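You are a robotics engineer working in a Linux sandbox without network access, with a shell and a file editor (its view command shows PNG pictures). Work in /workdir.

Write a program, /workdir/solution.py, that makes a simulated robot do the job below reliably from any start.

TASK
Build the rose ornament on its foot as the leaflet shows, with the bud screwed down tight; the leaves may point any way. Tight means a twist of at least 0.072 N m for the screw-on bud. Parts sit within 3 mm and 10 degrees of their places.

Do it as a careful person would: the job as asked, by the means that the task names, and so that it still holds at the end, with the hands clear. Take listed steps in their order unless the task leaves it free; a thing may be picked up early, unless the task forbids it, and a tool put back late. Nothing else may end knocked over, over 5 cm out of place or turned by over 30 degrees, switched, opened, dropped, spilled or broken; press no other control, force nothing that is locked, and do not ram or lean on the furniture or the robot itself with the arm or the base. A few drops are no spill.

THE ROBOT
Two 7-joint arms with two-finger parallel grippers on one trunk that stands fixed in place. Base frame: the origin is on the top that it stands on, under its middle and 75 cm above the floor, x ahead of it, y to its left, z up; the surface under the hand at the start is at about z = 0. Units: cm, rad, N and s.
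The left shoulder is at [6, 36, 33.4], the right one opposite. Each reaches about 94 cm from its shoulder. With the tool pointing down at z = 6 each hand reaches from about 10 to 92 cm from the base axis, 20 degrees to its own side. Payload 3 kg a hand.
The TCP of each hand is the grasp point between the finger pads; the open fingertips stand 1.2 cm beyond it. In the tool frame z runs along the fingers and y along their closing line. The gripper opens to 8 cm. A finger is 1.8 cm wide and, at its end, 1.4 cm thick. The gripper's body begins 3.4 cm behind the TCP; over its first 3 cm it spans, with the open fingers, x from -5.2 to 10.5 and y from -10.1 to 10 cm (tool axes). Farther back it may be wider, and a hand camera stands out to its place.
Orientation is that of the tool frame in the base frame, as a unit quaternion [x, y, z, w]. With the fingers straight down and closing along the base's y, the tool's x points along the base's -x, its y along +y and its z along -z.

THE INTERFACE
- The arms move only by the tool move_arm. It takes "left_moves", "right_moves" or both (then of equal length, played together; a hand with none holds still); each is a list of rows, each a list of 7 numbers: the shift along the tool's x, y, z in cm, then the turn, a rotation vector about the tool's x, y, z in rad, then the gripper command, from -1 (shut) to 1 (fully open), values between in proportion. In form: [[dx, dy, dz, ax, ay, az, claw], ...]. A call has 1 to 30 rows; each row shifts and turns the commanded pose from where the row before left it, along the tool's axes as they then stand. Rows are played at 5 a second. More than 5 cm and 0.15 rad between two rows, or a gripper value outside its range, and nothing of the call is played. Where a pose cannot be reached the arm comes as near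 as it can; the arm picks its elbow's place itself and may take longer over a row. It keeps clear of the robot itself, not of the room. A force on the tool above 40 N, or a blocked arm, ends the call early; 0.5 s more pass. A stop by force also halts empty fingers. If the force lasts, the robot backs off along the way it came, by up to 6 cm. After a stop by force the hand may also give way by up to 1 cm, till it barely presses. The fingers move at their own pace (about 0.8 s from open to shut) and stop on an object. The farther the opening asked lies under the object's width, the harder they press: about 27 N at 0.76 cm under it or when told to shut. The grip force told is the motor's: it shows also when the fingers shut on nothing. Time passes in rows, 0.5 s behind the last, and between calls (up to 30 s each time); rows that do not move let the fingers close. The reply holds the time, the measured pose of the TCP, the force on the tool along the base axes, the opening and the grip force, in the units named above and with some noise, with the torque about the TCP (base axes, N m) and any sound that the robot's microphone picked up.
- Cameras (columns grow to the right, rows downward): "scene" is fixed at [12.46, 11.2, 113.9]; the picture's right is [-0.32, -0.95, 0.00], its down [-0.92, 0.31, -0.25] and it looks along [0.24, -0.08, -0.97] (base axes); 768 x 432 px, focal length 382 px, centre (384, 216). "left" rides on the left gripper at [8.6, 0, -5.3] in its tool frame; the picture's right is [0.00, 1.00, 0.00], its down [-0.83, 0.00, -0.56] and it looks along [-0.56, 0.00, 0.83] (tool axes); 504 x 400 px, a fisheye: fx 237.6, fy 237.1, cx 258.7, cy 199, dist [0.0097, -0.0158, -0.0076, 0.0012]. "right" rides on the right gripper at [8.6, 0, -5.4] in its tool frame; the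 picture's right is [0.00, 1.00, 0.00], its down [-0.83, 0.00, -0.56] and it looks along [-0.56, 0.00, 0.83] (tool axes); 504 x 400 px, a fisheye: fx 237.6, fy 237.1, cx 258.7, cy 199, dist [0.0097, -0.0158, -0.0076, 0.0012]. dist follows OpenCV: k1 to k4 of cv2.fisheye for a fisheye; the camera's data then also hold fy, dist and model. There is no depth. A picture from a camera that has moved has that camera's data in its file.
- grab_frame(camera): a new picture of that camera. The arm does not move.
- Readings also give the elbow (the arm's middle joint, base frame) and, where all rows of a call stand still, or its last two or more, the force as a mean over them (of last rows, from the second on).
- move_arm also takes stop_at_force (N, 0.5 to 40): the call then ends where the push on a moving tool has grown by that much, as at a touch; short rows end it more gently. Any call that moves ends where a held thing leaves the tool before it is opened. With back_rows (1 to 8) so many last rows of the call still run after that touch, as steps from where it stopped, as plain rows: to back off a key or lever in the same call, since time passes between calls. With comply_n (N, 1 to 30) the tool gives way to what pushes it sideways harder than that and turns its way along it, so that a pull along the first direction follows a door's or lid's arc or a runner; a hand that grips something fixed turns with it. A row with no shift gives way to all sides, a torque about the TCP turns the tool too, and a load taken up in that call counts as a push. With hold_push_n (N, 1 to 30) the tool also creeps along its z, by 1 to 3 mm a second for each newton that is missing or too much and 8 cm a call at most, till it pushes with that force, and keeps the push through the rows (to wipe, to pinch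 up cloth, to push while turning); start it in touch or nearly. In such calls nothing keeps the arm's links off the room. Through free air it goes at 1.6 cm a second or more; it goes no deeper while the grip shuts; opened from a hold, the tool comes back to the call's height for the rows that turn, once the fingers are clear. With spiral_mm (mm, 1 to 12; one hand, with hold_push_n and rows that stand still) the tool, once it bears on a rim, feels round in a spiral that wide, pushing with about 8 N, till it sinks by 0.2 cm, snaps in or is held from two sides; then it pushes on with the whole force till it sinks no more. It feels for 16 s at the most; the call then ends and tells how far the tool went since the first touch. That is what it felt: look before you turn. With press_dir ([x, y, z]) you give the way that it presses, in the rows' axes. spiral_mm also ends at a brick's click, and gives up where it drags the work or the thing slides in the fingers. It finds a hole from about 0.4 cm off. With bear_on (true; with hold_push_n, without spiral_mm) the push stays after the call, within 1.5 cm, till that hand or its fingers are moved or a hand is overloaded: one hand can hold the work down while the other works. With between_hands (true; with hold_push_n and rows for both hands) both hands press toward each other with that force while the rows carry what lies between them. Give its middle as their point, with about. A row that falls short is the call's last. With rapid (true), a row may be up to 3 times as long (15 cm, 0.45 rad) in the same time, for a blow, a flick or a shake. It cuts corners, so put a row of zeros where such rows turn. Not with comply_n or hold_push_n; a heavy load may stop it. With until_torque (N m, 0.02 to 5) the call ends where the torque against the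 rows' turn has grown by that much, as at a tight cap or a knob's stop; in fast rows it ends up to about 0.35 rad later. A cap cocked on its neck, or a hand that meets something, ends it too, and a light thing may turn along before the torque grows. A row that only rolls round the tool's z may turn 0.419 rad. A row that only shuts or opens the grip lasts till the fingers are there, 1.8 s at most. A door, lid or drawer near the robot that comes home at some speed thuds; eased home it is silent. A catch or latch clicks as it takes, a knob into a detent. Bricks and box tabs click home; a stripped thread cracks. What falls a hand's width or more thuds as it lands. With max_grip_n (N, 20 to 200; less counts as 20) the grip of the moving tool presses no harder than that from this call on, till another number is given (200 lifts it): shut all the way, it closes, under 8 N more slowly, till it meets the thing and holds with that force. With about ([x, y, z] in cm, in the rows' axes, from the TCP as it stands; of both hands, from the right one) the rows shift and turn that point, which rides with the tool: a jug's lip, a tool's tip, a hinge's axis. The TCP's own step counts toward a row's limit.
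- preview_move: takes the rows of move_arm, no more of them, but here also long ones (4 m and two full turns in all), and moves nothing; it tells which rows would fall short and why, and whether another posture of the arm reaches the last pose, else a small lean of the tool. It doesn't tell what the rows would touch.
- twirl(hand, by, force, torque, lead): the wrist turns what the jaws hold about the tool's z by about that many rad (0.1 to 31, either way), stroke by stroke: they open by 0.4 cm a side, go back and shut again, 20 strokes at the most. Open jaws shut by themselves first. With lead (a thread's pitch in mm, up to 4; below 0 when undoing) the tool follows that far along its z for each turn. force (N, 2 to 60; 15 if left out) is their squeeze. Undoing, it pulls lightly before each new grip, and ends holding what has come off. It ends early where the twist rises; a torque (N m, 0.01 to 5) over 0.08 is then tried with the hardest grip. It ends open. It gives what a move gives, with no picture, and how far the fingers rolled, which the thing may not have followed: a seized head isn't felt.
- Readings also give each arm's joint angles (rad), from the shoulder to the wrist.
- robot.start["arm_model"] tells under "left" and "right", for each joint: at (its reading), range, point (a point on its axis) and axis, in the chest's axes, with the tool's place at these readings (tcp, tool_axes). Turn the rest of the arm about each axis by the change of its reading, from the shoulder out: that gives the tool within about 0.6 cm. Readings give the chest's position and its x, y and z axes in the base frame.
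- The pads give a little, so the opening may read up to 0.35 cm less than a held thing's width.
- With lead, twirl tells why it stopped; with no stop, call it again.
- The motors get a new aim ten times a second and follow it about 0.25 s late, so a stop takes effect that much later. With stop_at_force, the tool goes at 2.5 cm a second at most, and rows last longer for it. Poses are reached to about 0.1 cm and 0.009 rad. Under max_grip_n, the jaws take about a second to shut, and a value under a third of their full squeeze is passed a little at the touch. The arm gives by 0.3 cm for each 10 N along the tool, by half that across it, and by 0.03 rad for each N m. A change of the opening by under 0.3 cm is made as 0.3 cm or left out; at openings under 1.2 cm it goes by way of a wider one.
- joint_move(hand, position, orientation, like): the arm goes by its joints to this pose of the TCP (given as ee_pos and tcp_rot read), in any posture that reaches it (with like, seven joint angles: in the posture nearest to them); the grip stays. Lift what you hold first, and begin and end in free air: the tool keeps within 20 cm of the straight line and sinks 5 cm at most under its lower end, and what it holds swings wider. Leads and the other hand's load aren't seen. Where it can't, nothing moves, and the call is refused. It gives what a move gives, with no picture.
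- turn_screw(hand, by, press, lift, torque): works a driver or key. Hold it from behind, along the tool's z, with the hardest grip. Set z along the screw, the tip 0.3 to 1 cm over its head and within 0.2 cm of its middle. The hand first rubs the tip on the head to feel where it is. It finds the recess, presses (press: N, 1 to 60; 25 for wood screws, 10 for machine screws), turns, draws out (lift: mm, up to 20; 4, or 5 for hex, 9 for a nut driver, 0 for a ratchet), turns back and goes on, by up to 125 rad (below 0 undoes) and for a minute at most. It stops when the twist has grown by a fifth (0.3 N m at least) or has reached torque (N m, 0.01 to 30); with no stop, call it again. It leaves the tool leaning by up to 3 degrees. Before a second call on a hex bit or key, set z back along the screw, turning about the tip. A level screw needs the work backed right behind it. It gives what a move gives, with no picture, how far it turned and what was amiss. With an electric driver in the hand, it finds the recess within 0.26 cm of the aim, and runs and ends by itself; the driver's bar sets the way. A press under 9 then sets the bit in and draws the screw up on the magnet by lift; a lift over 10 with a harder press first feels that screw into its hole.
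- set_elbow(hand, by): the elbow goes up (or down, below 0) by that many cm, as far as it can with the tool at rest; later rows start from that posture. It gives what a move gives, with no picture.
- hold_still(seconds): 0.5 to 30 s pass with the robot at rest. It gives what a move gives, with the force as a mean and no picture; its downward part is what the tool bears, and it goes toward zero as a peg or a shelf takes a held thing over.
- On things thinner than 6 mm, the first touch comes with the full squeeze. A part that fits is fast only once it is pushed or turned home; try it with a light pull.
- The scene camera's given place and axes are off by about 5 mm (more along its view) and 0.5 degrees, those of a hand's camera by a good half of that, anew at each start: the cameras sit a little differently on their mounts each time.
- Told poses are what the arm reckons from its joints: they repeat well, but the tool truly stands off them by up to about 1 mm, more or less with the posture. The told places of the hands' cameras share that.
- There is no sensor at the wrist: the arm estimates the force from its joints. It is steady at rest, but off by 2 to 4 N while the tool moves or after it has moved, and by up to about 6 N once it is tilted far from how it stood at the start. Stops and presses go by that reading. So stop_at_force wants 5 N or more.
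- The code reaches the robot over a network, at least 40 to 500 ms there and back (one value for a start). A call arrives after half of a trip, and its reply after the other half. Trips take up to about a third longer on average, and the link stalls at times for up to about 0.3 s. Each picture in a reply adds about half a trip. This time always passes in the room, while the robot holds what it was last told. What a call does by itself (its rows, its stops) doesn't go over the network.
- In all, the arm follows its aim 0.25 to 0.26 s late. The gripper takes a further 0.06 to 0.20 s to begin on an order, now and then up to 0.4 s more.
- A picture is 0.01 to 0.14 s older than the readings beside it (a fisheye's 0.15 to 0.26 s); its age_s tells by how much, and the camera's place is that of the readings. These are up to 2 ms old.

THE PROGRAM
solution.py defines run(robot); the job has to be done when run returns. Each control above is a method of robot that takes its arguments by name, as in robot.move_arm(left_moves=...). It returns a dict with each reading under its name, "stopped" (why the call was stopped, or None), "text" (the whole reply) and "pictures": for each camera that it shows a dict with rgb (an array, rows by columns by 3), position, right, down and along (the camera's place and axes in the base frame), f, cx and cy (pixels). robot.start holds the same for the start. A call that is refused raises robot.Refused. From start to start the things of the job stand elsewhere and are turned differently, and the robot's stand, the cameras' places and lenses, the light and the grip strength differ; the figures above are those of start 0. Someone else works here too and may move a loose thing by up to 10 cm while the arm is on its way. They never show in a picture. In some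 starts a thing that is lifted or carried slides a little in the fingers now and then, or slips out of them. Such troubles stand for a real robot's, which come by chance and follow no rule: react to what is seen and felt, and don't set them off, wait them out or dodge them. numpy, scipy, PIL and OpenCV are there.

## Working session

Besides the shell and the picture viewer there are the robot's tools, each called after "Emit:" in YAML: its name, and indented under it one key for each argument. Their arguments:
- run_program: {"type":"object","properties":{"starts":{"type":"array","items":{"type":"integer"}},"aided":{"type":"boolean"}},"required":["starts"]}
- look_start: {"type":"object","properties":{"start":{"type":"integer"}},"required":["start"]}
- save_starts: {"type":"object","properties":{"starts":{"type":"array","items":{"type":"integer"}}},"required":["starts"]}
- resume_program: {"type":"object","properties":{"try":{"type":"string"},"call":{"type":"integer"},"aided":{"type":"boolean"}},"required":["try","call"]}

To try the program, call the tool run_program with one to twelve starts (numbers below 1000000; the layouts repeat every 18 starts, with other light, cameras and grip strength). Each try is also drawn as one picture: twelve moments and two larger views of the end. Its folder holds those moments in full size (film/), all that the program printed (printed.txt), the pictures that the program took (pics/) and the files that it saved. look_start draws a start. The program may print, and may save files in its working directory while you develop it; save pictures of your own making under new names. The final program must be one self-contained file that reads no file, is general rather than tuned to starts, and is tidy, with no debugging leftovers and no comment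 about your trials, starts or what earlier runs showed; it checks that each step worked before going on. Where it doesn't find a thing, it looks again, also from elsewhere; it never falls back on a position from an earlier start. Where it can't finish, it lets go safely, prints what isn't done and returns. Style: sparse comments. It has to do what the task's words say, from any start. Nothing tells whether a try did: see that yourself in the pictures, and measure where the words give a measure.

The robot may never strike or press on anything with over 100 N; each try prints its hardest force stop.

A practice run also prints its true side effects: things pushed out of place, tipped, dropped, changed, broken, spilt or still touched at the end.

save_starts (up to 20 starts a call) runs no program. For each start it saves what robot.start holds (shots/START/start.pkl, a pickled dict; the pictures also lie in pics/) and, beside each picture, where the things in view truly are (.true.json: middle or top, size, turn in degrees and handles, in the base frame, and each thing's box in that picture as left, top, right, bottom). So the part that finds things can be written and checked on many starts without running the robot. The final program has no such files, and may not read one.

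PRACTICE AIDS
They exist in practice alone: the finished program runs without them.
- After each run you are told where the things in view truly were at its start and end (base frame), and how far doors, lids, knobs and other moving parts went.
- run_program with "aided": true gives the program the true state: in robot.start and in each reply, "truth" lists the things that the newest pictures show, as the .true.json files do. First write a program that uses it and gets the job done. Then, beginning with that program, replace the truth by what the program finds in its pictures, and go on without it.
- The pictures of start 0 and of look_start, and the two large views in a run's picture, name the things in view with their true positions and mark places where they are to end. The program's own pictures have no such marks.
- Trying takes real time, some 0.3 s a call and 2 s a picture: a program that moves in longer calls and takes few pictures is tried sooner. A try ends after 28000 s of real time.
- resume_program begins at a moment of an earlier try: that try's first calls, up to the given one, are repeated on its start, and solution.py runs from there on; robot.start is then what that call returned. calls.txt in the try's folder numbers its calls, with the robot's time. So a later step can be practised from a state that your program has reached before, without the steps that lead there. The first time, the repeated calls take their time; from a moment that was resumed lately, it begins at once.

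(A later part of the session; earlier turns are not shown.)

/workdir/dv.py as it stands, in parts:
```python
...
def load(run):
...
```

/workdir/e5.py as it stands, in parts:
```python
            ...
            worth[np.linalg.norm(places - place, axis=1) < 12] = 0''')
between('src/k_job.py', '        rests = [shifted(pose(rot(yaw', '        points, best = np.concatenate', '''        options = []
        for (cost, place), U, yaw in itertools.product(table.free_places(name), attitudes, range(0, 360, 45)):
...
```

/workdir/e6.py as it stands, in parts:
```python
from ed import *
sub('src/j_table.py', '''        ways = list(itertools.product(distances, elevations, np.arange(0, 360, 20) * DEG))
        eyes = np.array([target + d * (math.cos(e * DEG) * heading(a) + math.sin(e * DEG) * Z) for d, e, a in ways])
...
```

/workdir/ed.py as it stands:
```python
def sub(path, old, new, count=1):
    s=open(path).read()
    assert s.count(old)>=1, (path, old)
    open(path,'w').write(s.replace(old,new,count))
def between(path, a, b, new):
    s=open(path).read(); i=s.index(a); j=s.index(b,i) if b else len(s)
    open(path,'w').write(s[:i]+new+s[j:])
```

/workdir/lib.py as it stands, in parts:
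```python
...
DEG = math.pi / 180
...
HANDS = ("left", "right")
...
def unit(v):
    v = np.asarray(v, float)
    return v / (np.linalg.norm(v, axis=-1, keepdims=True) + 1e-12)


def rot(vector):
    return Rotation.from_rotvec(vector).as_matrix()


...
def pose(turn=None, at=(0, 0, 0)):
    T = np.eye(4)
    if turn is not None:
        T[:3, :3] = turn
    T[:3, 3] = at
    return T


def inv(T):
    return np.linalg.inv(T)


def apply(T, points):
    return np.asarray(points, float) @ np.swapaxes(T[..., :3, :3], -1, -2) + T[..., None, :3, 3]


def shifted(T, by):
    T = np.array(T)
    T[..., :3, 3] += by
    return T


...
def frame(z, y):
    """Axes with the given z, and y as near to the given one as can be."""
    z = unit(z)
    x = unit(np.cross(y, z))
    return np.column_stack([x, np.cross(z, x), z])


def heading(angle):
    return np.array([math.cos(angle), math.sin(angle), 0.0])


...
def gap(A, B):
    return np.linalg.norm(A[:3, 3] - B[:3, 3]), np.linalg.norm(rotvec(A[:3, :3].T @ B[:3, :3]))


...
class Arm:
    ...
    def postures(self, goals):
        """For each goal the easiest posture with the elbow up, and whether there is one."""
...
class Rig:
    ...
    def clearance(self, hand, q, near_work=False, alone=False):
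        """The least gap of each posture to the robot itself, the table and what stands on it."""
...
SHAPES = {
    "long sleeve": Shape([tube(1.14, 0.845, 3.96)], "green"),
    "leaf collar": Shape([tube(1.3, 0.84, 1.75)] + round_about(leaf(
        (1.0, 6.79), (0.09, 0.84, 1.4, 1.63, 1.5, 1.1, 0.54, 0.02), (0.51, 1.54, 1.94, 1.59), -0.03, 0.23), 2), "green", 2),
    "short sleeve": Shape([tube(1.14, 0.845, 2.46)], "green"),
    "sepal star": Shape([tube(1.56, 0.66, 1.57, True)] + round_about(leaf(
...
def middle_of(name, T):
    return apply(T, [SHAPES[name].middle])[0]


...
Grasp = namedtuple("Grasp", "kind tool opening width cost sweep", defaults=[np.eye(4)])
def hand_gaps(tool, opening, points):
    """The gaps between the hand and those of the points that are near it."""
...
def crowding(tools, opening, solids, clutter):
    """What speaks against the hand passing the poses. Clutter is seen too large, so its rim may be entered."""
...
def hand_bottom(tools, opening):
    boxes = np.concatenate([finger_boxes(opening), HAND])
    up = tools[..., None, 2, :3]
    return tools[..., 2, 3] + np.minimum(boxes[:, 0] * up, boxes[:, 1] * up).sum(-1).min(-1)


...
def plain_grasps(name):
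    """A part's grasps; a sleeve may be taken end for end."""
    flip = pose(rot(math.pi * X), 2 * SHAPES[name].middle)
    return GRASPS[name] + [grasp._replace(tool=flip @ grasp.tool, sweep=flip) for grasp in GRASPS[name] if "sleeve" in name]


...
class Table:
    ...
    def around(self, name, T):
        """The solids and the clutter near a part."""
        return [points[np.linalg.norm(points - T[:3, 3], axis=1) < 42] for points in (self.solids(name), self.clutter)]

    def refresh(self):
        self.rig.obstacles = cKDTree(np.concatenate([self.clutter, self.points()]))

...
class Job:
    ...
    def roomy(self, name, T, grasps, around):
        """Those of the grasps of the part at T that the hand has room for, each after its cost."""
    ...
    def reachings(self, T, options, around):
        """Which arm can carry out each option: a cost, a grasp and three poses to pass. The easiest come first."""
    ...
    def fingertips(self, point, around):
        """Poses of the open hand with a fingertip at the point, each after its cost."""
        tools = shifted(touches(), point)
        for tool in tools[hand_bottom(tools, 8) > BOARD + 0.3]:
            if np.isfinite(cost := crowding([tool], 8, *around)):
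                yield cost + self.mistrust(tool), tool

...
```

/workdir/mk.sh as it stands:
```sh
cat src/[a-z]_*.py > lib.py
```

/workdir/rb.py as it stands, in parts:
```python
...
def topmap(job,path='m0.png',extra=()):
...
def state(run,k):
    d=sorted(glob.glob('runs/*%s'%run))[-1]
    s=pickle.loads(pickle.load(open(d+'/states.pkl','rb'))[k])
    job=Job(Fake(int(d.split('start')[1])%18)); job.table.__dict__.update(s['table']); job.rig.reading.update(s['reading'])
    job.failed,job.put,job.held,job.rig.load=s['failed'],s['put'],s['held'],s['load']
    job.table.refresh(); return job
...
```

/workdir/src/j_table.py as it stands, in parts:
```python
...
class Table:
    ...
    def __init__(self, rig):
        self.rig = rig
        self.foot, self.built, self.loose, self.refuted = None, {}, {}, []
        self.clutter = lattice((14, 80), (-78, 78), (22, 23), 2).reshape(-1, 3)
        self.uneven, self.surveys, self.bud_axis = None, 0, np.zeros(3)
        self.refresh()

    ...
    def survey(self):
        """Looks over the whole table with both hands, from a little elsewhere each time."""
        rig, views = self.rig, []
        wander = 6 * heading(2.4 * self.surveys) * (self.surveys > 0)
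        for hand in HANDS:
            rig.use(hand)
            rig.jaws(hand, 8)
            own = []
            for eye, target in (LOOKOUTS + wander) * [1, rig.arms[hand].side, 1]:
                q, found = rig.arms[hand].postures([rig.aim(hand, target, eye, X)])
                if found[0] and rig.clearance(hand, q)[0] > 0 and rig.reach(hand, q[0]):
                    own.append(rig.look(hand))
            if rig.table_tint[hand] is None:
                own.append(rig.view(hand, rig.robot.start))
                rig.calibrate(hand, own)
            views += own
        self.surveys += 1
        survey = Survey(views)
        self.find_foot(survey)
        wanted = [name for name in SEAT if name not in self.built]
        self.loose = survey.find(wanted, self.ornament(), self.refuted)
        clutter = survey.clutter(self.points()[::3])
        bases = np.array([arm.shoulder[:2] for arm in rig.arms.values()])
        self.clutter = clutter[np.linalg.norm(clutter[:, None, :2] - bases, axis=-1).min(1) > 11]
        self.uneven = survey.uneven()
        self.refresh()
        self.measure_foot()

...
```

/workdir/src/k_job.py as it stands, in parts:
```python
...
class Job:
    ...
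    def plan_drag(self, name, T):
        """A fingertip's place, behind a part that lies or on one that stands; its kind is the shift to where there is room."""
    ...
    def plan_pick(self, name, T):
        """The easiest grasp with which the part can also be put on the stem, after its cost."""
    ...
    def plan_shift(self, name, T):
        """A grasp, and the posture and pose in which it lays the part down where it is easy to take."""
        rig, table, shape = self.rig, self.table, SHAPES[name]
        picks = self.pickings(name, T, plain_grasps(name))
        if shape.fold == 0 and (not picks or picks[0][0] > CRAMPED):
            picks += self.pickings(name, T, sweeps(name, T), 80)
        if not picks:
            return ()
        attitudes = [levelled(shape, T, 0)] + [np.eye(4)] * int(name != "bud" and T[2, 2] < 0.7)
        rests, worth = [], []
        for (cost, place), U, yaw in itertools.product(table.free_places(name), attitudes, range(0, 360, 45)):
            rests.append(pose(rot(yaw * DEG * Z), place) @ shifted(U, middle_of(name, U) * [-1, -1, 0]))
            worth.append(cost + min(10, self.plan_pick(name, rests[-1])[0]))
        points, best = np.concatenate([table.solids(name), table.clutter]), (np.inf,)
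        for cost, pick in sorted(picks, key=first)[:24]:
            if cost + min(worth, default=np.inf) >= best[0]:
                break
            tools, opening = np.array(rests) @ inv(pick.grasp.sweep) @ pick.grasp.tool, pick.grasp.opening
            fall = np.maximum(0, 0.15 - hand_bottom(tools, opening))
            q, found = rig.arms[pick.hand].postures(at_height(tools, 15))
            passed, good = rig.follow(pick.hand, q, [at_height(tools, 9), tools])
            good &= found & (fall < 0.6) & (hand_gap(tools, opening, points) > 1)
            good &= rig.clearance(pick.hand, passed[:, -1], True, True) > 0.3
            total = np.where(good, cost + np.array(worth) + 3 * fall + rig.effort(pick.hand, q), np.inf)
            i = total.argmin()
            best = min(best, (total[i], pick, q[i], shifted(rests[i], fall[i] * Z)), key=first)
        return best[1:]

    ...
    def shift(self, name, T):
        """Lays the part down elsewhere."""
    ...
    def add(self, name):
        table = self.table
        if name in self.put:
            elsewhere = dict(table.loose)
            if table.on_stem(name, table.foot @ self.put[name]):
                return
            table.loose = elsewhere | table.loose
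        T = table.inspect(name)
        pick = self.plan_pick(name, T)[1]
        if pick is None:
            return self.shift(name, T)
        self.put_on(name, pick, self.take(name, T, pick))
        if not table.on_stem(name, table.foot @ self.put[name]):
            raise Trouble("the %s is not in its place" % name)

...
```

View /workdir/m0.png

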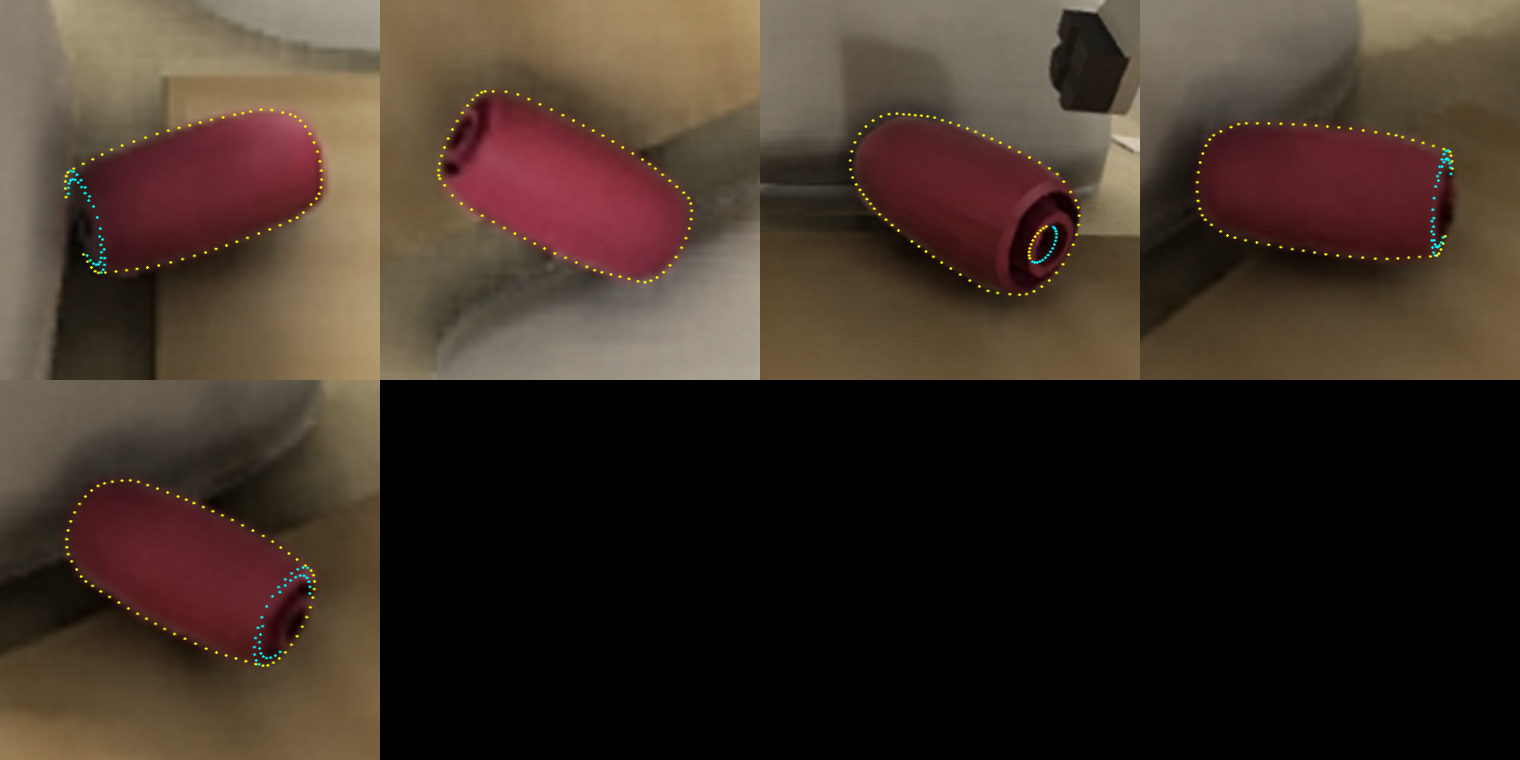

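```bash
cd /workdir; cat > t56.py <<'E'
from rb import *
import time
run,k,fi=sys.argv[1],int(sys.argv[2]),int(sys.argv[3])
V,F=load(run); who,name,T,ids,sc=F[fi]
job=self=state(run,k); t=job.table
T=pose(frame(T[:3, 2], np.cross(T[:3, 2], Z)), T[:3, 3])
t.loose[name]=[(0,T)]; t.refresh(); job.failed=[]
solids, clutter = around = self.table.around(name, T)
cloud, middle, lying = apply(T, SHAPES[name].cloud), middle_of(name, T) * [1, 1, 0], abs(T[2, 2]) < 0.7
others, floor, shifts = cKDTree(np.concatenate(around)[:, :2]), cloud[:, 2].min(), []
print('floor',floor,'room',others.query(cloud[:,:2])[0].min())
for far, turn in itertools.product((4.5, 9)[:1 + (floor > 0.5)], range(0, 360, 20)):
    by = far * heading(turn * DEG)
    rooms = others.query((cloud + np.linspace(0, 1, 8)[:, None, None] * by)[..., :2])[0].min(1)
    if rooms.min() > min(0.8, rooms[0] - 0.1):
        cost = min((cost for cost, _ in self.roomy(name, shifted(T, by), plain_grasps(name), around)), default=6)
        shifts.append((cost - 0.3 * rooms[-1] + 0.1 * far + 2 * lying * abs(unit(by) @ T[:3, 2]), by))
for c,by in sorted(shifts,key=first): print('%.1f'%c,by)
topmap(job)
im=Image.open('m0.png').crop((570,220,870,480)).resize((900,780)); im.save('m0.png')
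E
python3 t56.py 032_start100 3 83
```

```text
floor 0.7494724839352922 room 0.8397220825348949
2.3 [1.56 8.86 0.  ]
7.1 [0.78 4.43 0.  ]
7.3 [-0.78  4.43  0.  ]
7.6 [-1.56  8.86  0.  ]
7.7 [-2.25  3.9   0.  ]
8.5 [-4.5   7.79  0.  ]
```

View /workdir/m0.png

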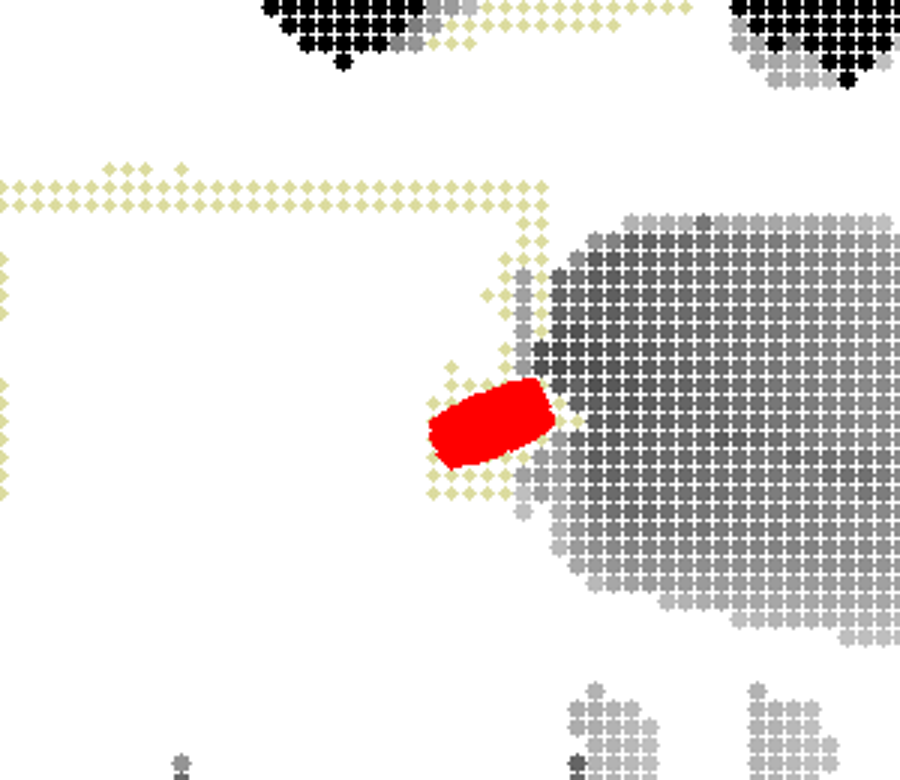

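```bash
cd /workdir; python3 - <<'E'
from ed import *
sub('src/k_job.py','''            rooms = others.query((cloud + np.linspace(0, 1, 8)[:, None, None] * by)[..., :2])[0].min(1)
            if rooms.min() > min(0.8, rooms[0] - 0.1):
''','''            rooms = others.query((middle + np.linspace(0, 1, 8)[:, None] * by)[:, :2])[0]
            if rooms.min() > 1.5 and rooms[-1] > rooms[0] - 0.5:
''')
sub('src/k_job.py','''            worth.append(cost + min(10, self.plan_pick(name, rests[-1])[0]))
        points, best''','''            worth.append(cost + self.plan_pick(name, rests[-1])[0])
        # A pose from which the part can't be put on is worth as much as it shortens the way to one from which it can.
        worth = [min(cost + (U is not V) * (5 + 3 * gap(U, V)[1]) for cost, V in zip(worth, rests)) for U in rests]
        points, best''')
sub('src/k_job.py','''        if pick is None:
            return self.shift(name, T)
''','''        if pick is None:
            return table.survey() if table.surveyed != set(table.loose) else self.shift(name, T)
''')
sub('src/j_table.py','''        clutter = survey.clutter(''','''        self.surveyed = set(self.loose)
        clutter = survey.clutter(''')
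sub('src/j_table.py','''        self.uneven, self.surveys, self.bud_axis = None, 0, np.zeros(3)''','''        self.uneven, self.surveys, self.surveyed, self.bud_axis = None, 0, set(), np.zeros(3)''')
E
./mk.sh; cat > t52.py <<'E'
from rb import *
import time
run,k,fi=sys.argv[1],int(sys.argv[2]),int(sys.argv[3])
V,F=load(run); who,name,T,ids,sc=F[fi]
job=state(run,k); t=job.table
if abs(T[2,2])<0.7: T=pose(frame(T[:3, 2], np.cross(T[:3, 2], Z)), T[:3, 3])
t.loose[name]=[(0,T)]; t.refresh(); job.failed=[]
out='%s %s %s %s'%(run,name,middle_of(name,T),T[:3,2]); t0=time.time()
if 's' in sys.argv[4]:
    p=job.plan_shift(name,T); out+='\n  shift %s %.0fs'%(p and '%s %s rest %s %s'%(p[0].hand,p[0].grasp.kind,middle_of(name,p[2]),p[2][:3,2]),time.time()-t0)
if 'd' in sys.argv[4]:
    t0=time.time()
    try:
        p=job.plan_drag(name,T); W=T@p.grasp.tool; out+='\n  drag %s by %s at %s z %s y %s %.0fs'%(p.hand,p.grasp.kind,W[:3,3],W[:3,2],W[:3,1],time.time()-t0)
    except Trouble as e: out+=str(e)
print(out)
E
python3 t52.py 032_start100 3 83 d & python3 t52.py 032_start76 2 81 s; python3 t52.py 031_start82 2 110 d; wait
```

```text
032_start76 bud [45.8  27.96  1.62] [ 1.   -0.07  0.02]
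  shift right (3.2, -90) rest [46.   28.    1.62] [ 1.   -0.07 -0.  ] 15s
032_start100 bud [ 23.77 -42.25   2.5 ] [-0.37  0.92  0.11]there is no way to get at the bud
031_start82 bud [ 23.91 -42.48   2.27] [ 0.39 -0.92 -0.06]there is no way to get at the bud
```

```bash
cd /workdir; python3 - <<'E'
s=open('t56.py').read()
s=s[:s.index("for far, turn")]+'''
around=(solids,clutter[::2])
for far, turn in itertools.product((4.5,), range(0, 360, 20)):
    by = far * heading(turn * DEG)
    rooms = others.query((middle + np.linspace(0, 1, 8)[:, None] * by)[:, :2])[0]
    if rooms.min()<1.0 or abs(unit(by) @ T[:3, 2])>0.75: continue
    ahead, aside = ((cloud - middle) @ way for way in (unit(by), np.cross(Z, unit(by))))
    point = middle + (ahead[abs(aside) < 1.2].min() - 0.8) * unit(by) + (max(floor, 0.4) + 0.9) * Z
    tips = list(itertools.islice(self.fingertips(point, (np.concatenate([solids, cloud]), around[1])), 150))
    options=[]
    for room, tool in tips:
        way = np.array([shifted(tool, 3 * Z), tool, shifted(tool, by / 2), shifted(tool, by)])
        if np.isfinite(total := room + crowding(way, 8, *around) + crowding(way[:1], 8, cloud, cloud[:0])):
            options.append((total, Grasp(by, inv(T) @ tool, 8, 8, 0), way[[0, 1, 3]]))
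    picks = self.reachings(T, options, around)
    print(turn,rooms[[0,3,7]],point,len(tips),len(options),len(picks),picks and picks[0][0])
'''
open('t56.py','w').write(s)
E
python3 t56.py 032_start100 3 83
```

```text
floor 0.7494724839352922 room 0.8397220825348949
0 [3.27 2.18 1.77] [ 20.89 -42.25   1.65] 1 0 0 []
20 [3.27 2.79 3.29] [ 21.5  -43.08   1.65] 0 0 0 []
40 [3.27 3.46 4.64] [ 21.63 -44.05   1.65] 0 0 0 []
60 [3.27 4.1  5.73] [ 22.   -45.32   1.65] 0 0 0 []
160 [3.27 2.59 3.32] [ 27.22 -43.51   1.65] 150 49 3 9.27054688762561
180 [3.27 1.94 1.77] [ 26.67 -42.25   1.65] 124 11 2 15.454661521839377
```

```bash
cd /workdir; cat > t57.py <<'E'
from rb import *
run,k,fi=sys.argv[1],int(sys.argv[2]),int(sys.argv[3])
V,F=load(run); who,name,T,ids,sc=F[fi]
job=self=state(run,k); t=job.table; rig=job.rig
T=pose(frame(T[:3, 2], np.cross(T[:3, 2], Z)), T[:3, 3])
t.loose[name]=[(0,T)]; t.refresh(); job.failed=[]
solids, clutter = around = self.table.around(name, T)
m=middle_of(name,T); ax=unit(T[:3,2]*[1,1,0]); ax*=np.sign(ax[1]); y0=np.cross(ax,Z)
for skew,pitch,aside,along in itertools.product((-15,0,15,30),(-15,0,20),(0,2),(0,1.4)):
    y=rot(skew*DEG*Z)@y0
    R=frame(-Z,y)
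    if R[1,0]<0: R=frame(-Z,-y)
    R=R@rot(-pitch*DEG*Y); tool=pose(R,m+aside*y+along*ax+0.1*Z); op=min(8,4.3+2*aside)
    g=hand_gaps(tool,op,solids).min(); ins=np.maximum(0,0.5-hand_gaps(tool,op,clutter)).sum()
    if g<0.2: continue
    s=''
    for h in HANDS:
        q,f=rig.arms[h].postures([tool]); s+=' %s %s'%(h[0],'%.1f'%rig.clearance(h,q,True,True)[0] if f[0] else '-')
    print(skew,pitch,aside,along,'z',R[:,2],'ped %.1f in %.0f bottom %.1f'%(g,ins,hand_bottom(tool,op)),s)
E
python3 t57.py 032_start100 3 83
```

```text
-15 -15 0 0 z [-0.03  0.26 -0.97] ped 0.2 in 780 bottom 1.2  l - r -
-15 -15 2 0 z [-0.03  0.26 -0.97] ped 1.6 in 835 bottom 1.2  l - r -4.4
-15 -15 2 1.4 z [-0.03  0.26 -0.97] ped 0.5 in 532 bottom 1.2  l - r -
-15 0 2 0 z [ 0.  0. -1.] ped 0.4 in 152 bottom 1.4  l - r -
0 -15 0 0 z [-0.1   0.24 -0.97] ped 1.7 in 870 bottom 1.2  l - r -
0 -15 0 1.4 z [-0.1   0.24 -0.97] ped 0.5 in 515 bottom 1.2  l - r -
0 -15 2 0 z [-0.1   0.24 -0.97] ped 2.8 in 794 bottom 1.2  l - r -
0 -15 2 1.4 z [-0.1   0.24 -0.97] ped 1.7 in 473 bottom 1.2  l - r -
15 -15 0 0 z [-0.16  0.21 -0.97] ped 0.8 in 981 bottom 1.2  l - r -
15 -15 0 1.4 z [-0.16  0.21 -0.97] ped 0.3 in 625 bottom 1.2  l - r -
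15 -15 2 0 z [-0.16  0.21 -0.97] ped 2.4 in 753 bottom 1.2  l - r -
15 -15 2 1.4 z [-0.16  0.21 -0.97] ped 2.0 in 455 bottom 1.2  l - r -
15 0 2 0 z [ 0.  0. -1.] ped 0.6 in 186 bottom 1.4  l -4.9 r -
30 -15 2 0 z [-0.2   0.16 -0.97] ped 0.7 in 690 bottom 1.2  l - r -
```

```bash
cd /workdir; ls; wc -l src/*.py; cat mk.sh; cat lg.sh
```

```text
__pycache__
ba.py
ba1.pkl
ba_init.pkl
ba_init.py
base.py
bound.pkl
buds.pkl
buds2.pkl
build_data.py
close.pkl
data.py
dv.py
e1.py
e2.py
e3.py
e4.py
e5.py
e6.py
ed.py
k_job_v1.bak
lg.sh
lib.py
lib_old.py
m0.png
m1.png
m2.png
mk.sh
pics
rb.py
runs
shapes0.py
shots
solution.py
src
start0
t1.py
t10.py
t11.py
t12.py
t13.py
t14.py
t15.py
t16.py
t17.py
t18.py
t19.py
t2.py
t20.py
t21.py
t22.py
t23.py
t24.py
t25.py
t26.py
t27.py
t28.py
t29.py
t3.py
t30.py
t31.py
t32.py
t33.py
t34.py
t35.py
t36.py
t37.py
t38.py
t39.py
t4.py
t40.py
t41.py
t42.py
t43.py
t44.py
t45.py
t46.py
t47.py
t48.py
t49.py
t5.py
t50.py
t51.py
t52.py
t53.py
t54.py
t55.py
t56.py
t57.py
t6.py
t7.py
t8.py
t9.py
t_bud0.py
t_close.py
t_col.py
t_end.py
t_find.py
t_fing.py
t_fit0.py
t_kin.py
t_ov.py
t_plan.py
t_rank.py
t_show.py
t_stem0.py
t_sv.py
t_yaw.py
truth.py
truths.txt
viz.py
x_base.py
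x_data.py
x_dev.py
x_hand.py
x_look.py
x_phys.py
x_phys2.py
x_prev.py
x_probe.py
x_ref.py
x_res.py
x_rest.py
x_screw.py
x_tol.py
x_wedge.py
  106 src/a_geo.py
  105 src/b_kin.py
  129 src/c_cam.py
  216 src/d_rig.py
  157 src/e_shape.py
  196 src/f_fit.py
   32 src/g_parts.py
  128 src/h_survey.py
  137 src/i_grasp.py
  237 src/j_table.py
  491 src/k_job.py
 1934 total
cat src/[a-z]_*.py > lib.py
for r in runs/$1*; do echo "== $r thread-retries: $(grep -ac 'in_hand<thread' $r/log.txt) refused: $(grep -ac REFUSED $r/log.txt) $(grep -a '^END' $r/log.txt | cut -c1-22)"; grep -an "^Trouble\|^shift\|^screw\|^Not\|^The\|Error\|heard" $r/log.txt | sed 's/ F\[.*\] w/ w/' | cut -c1-140; done
```

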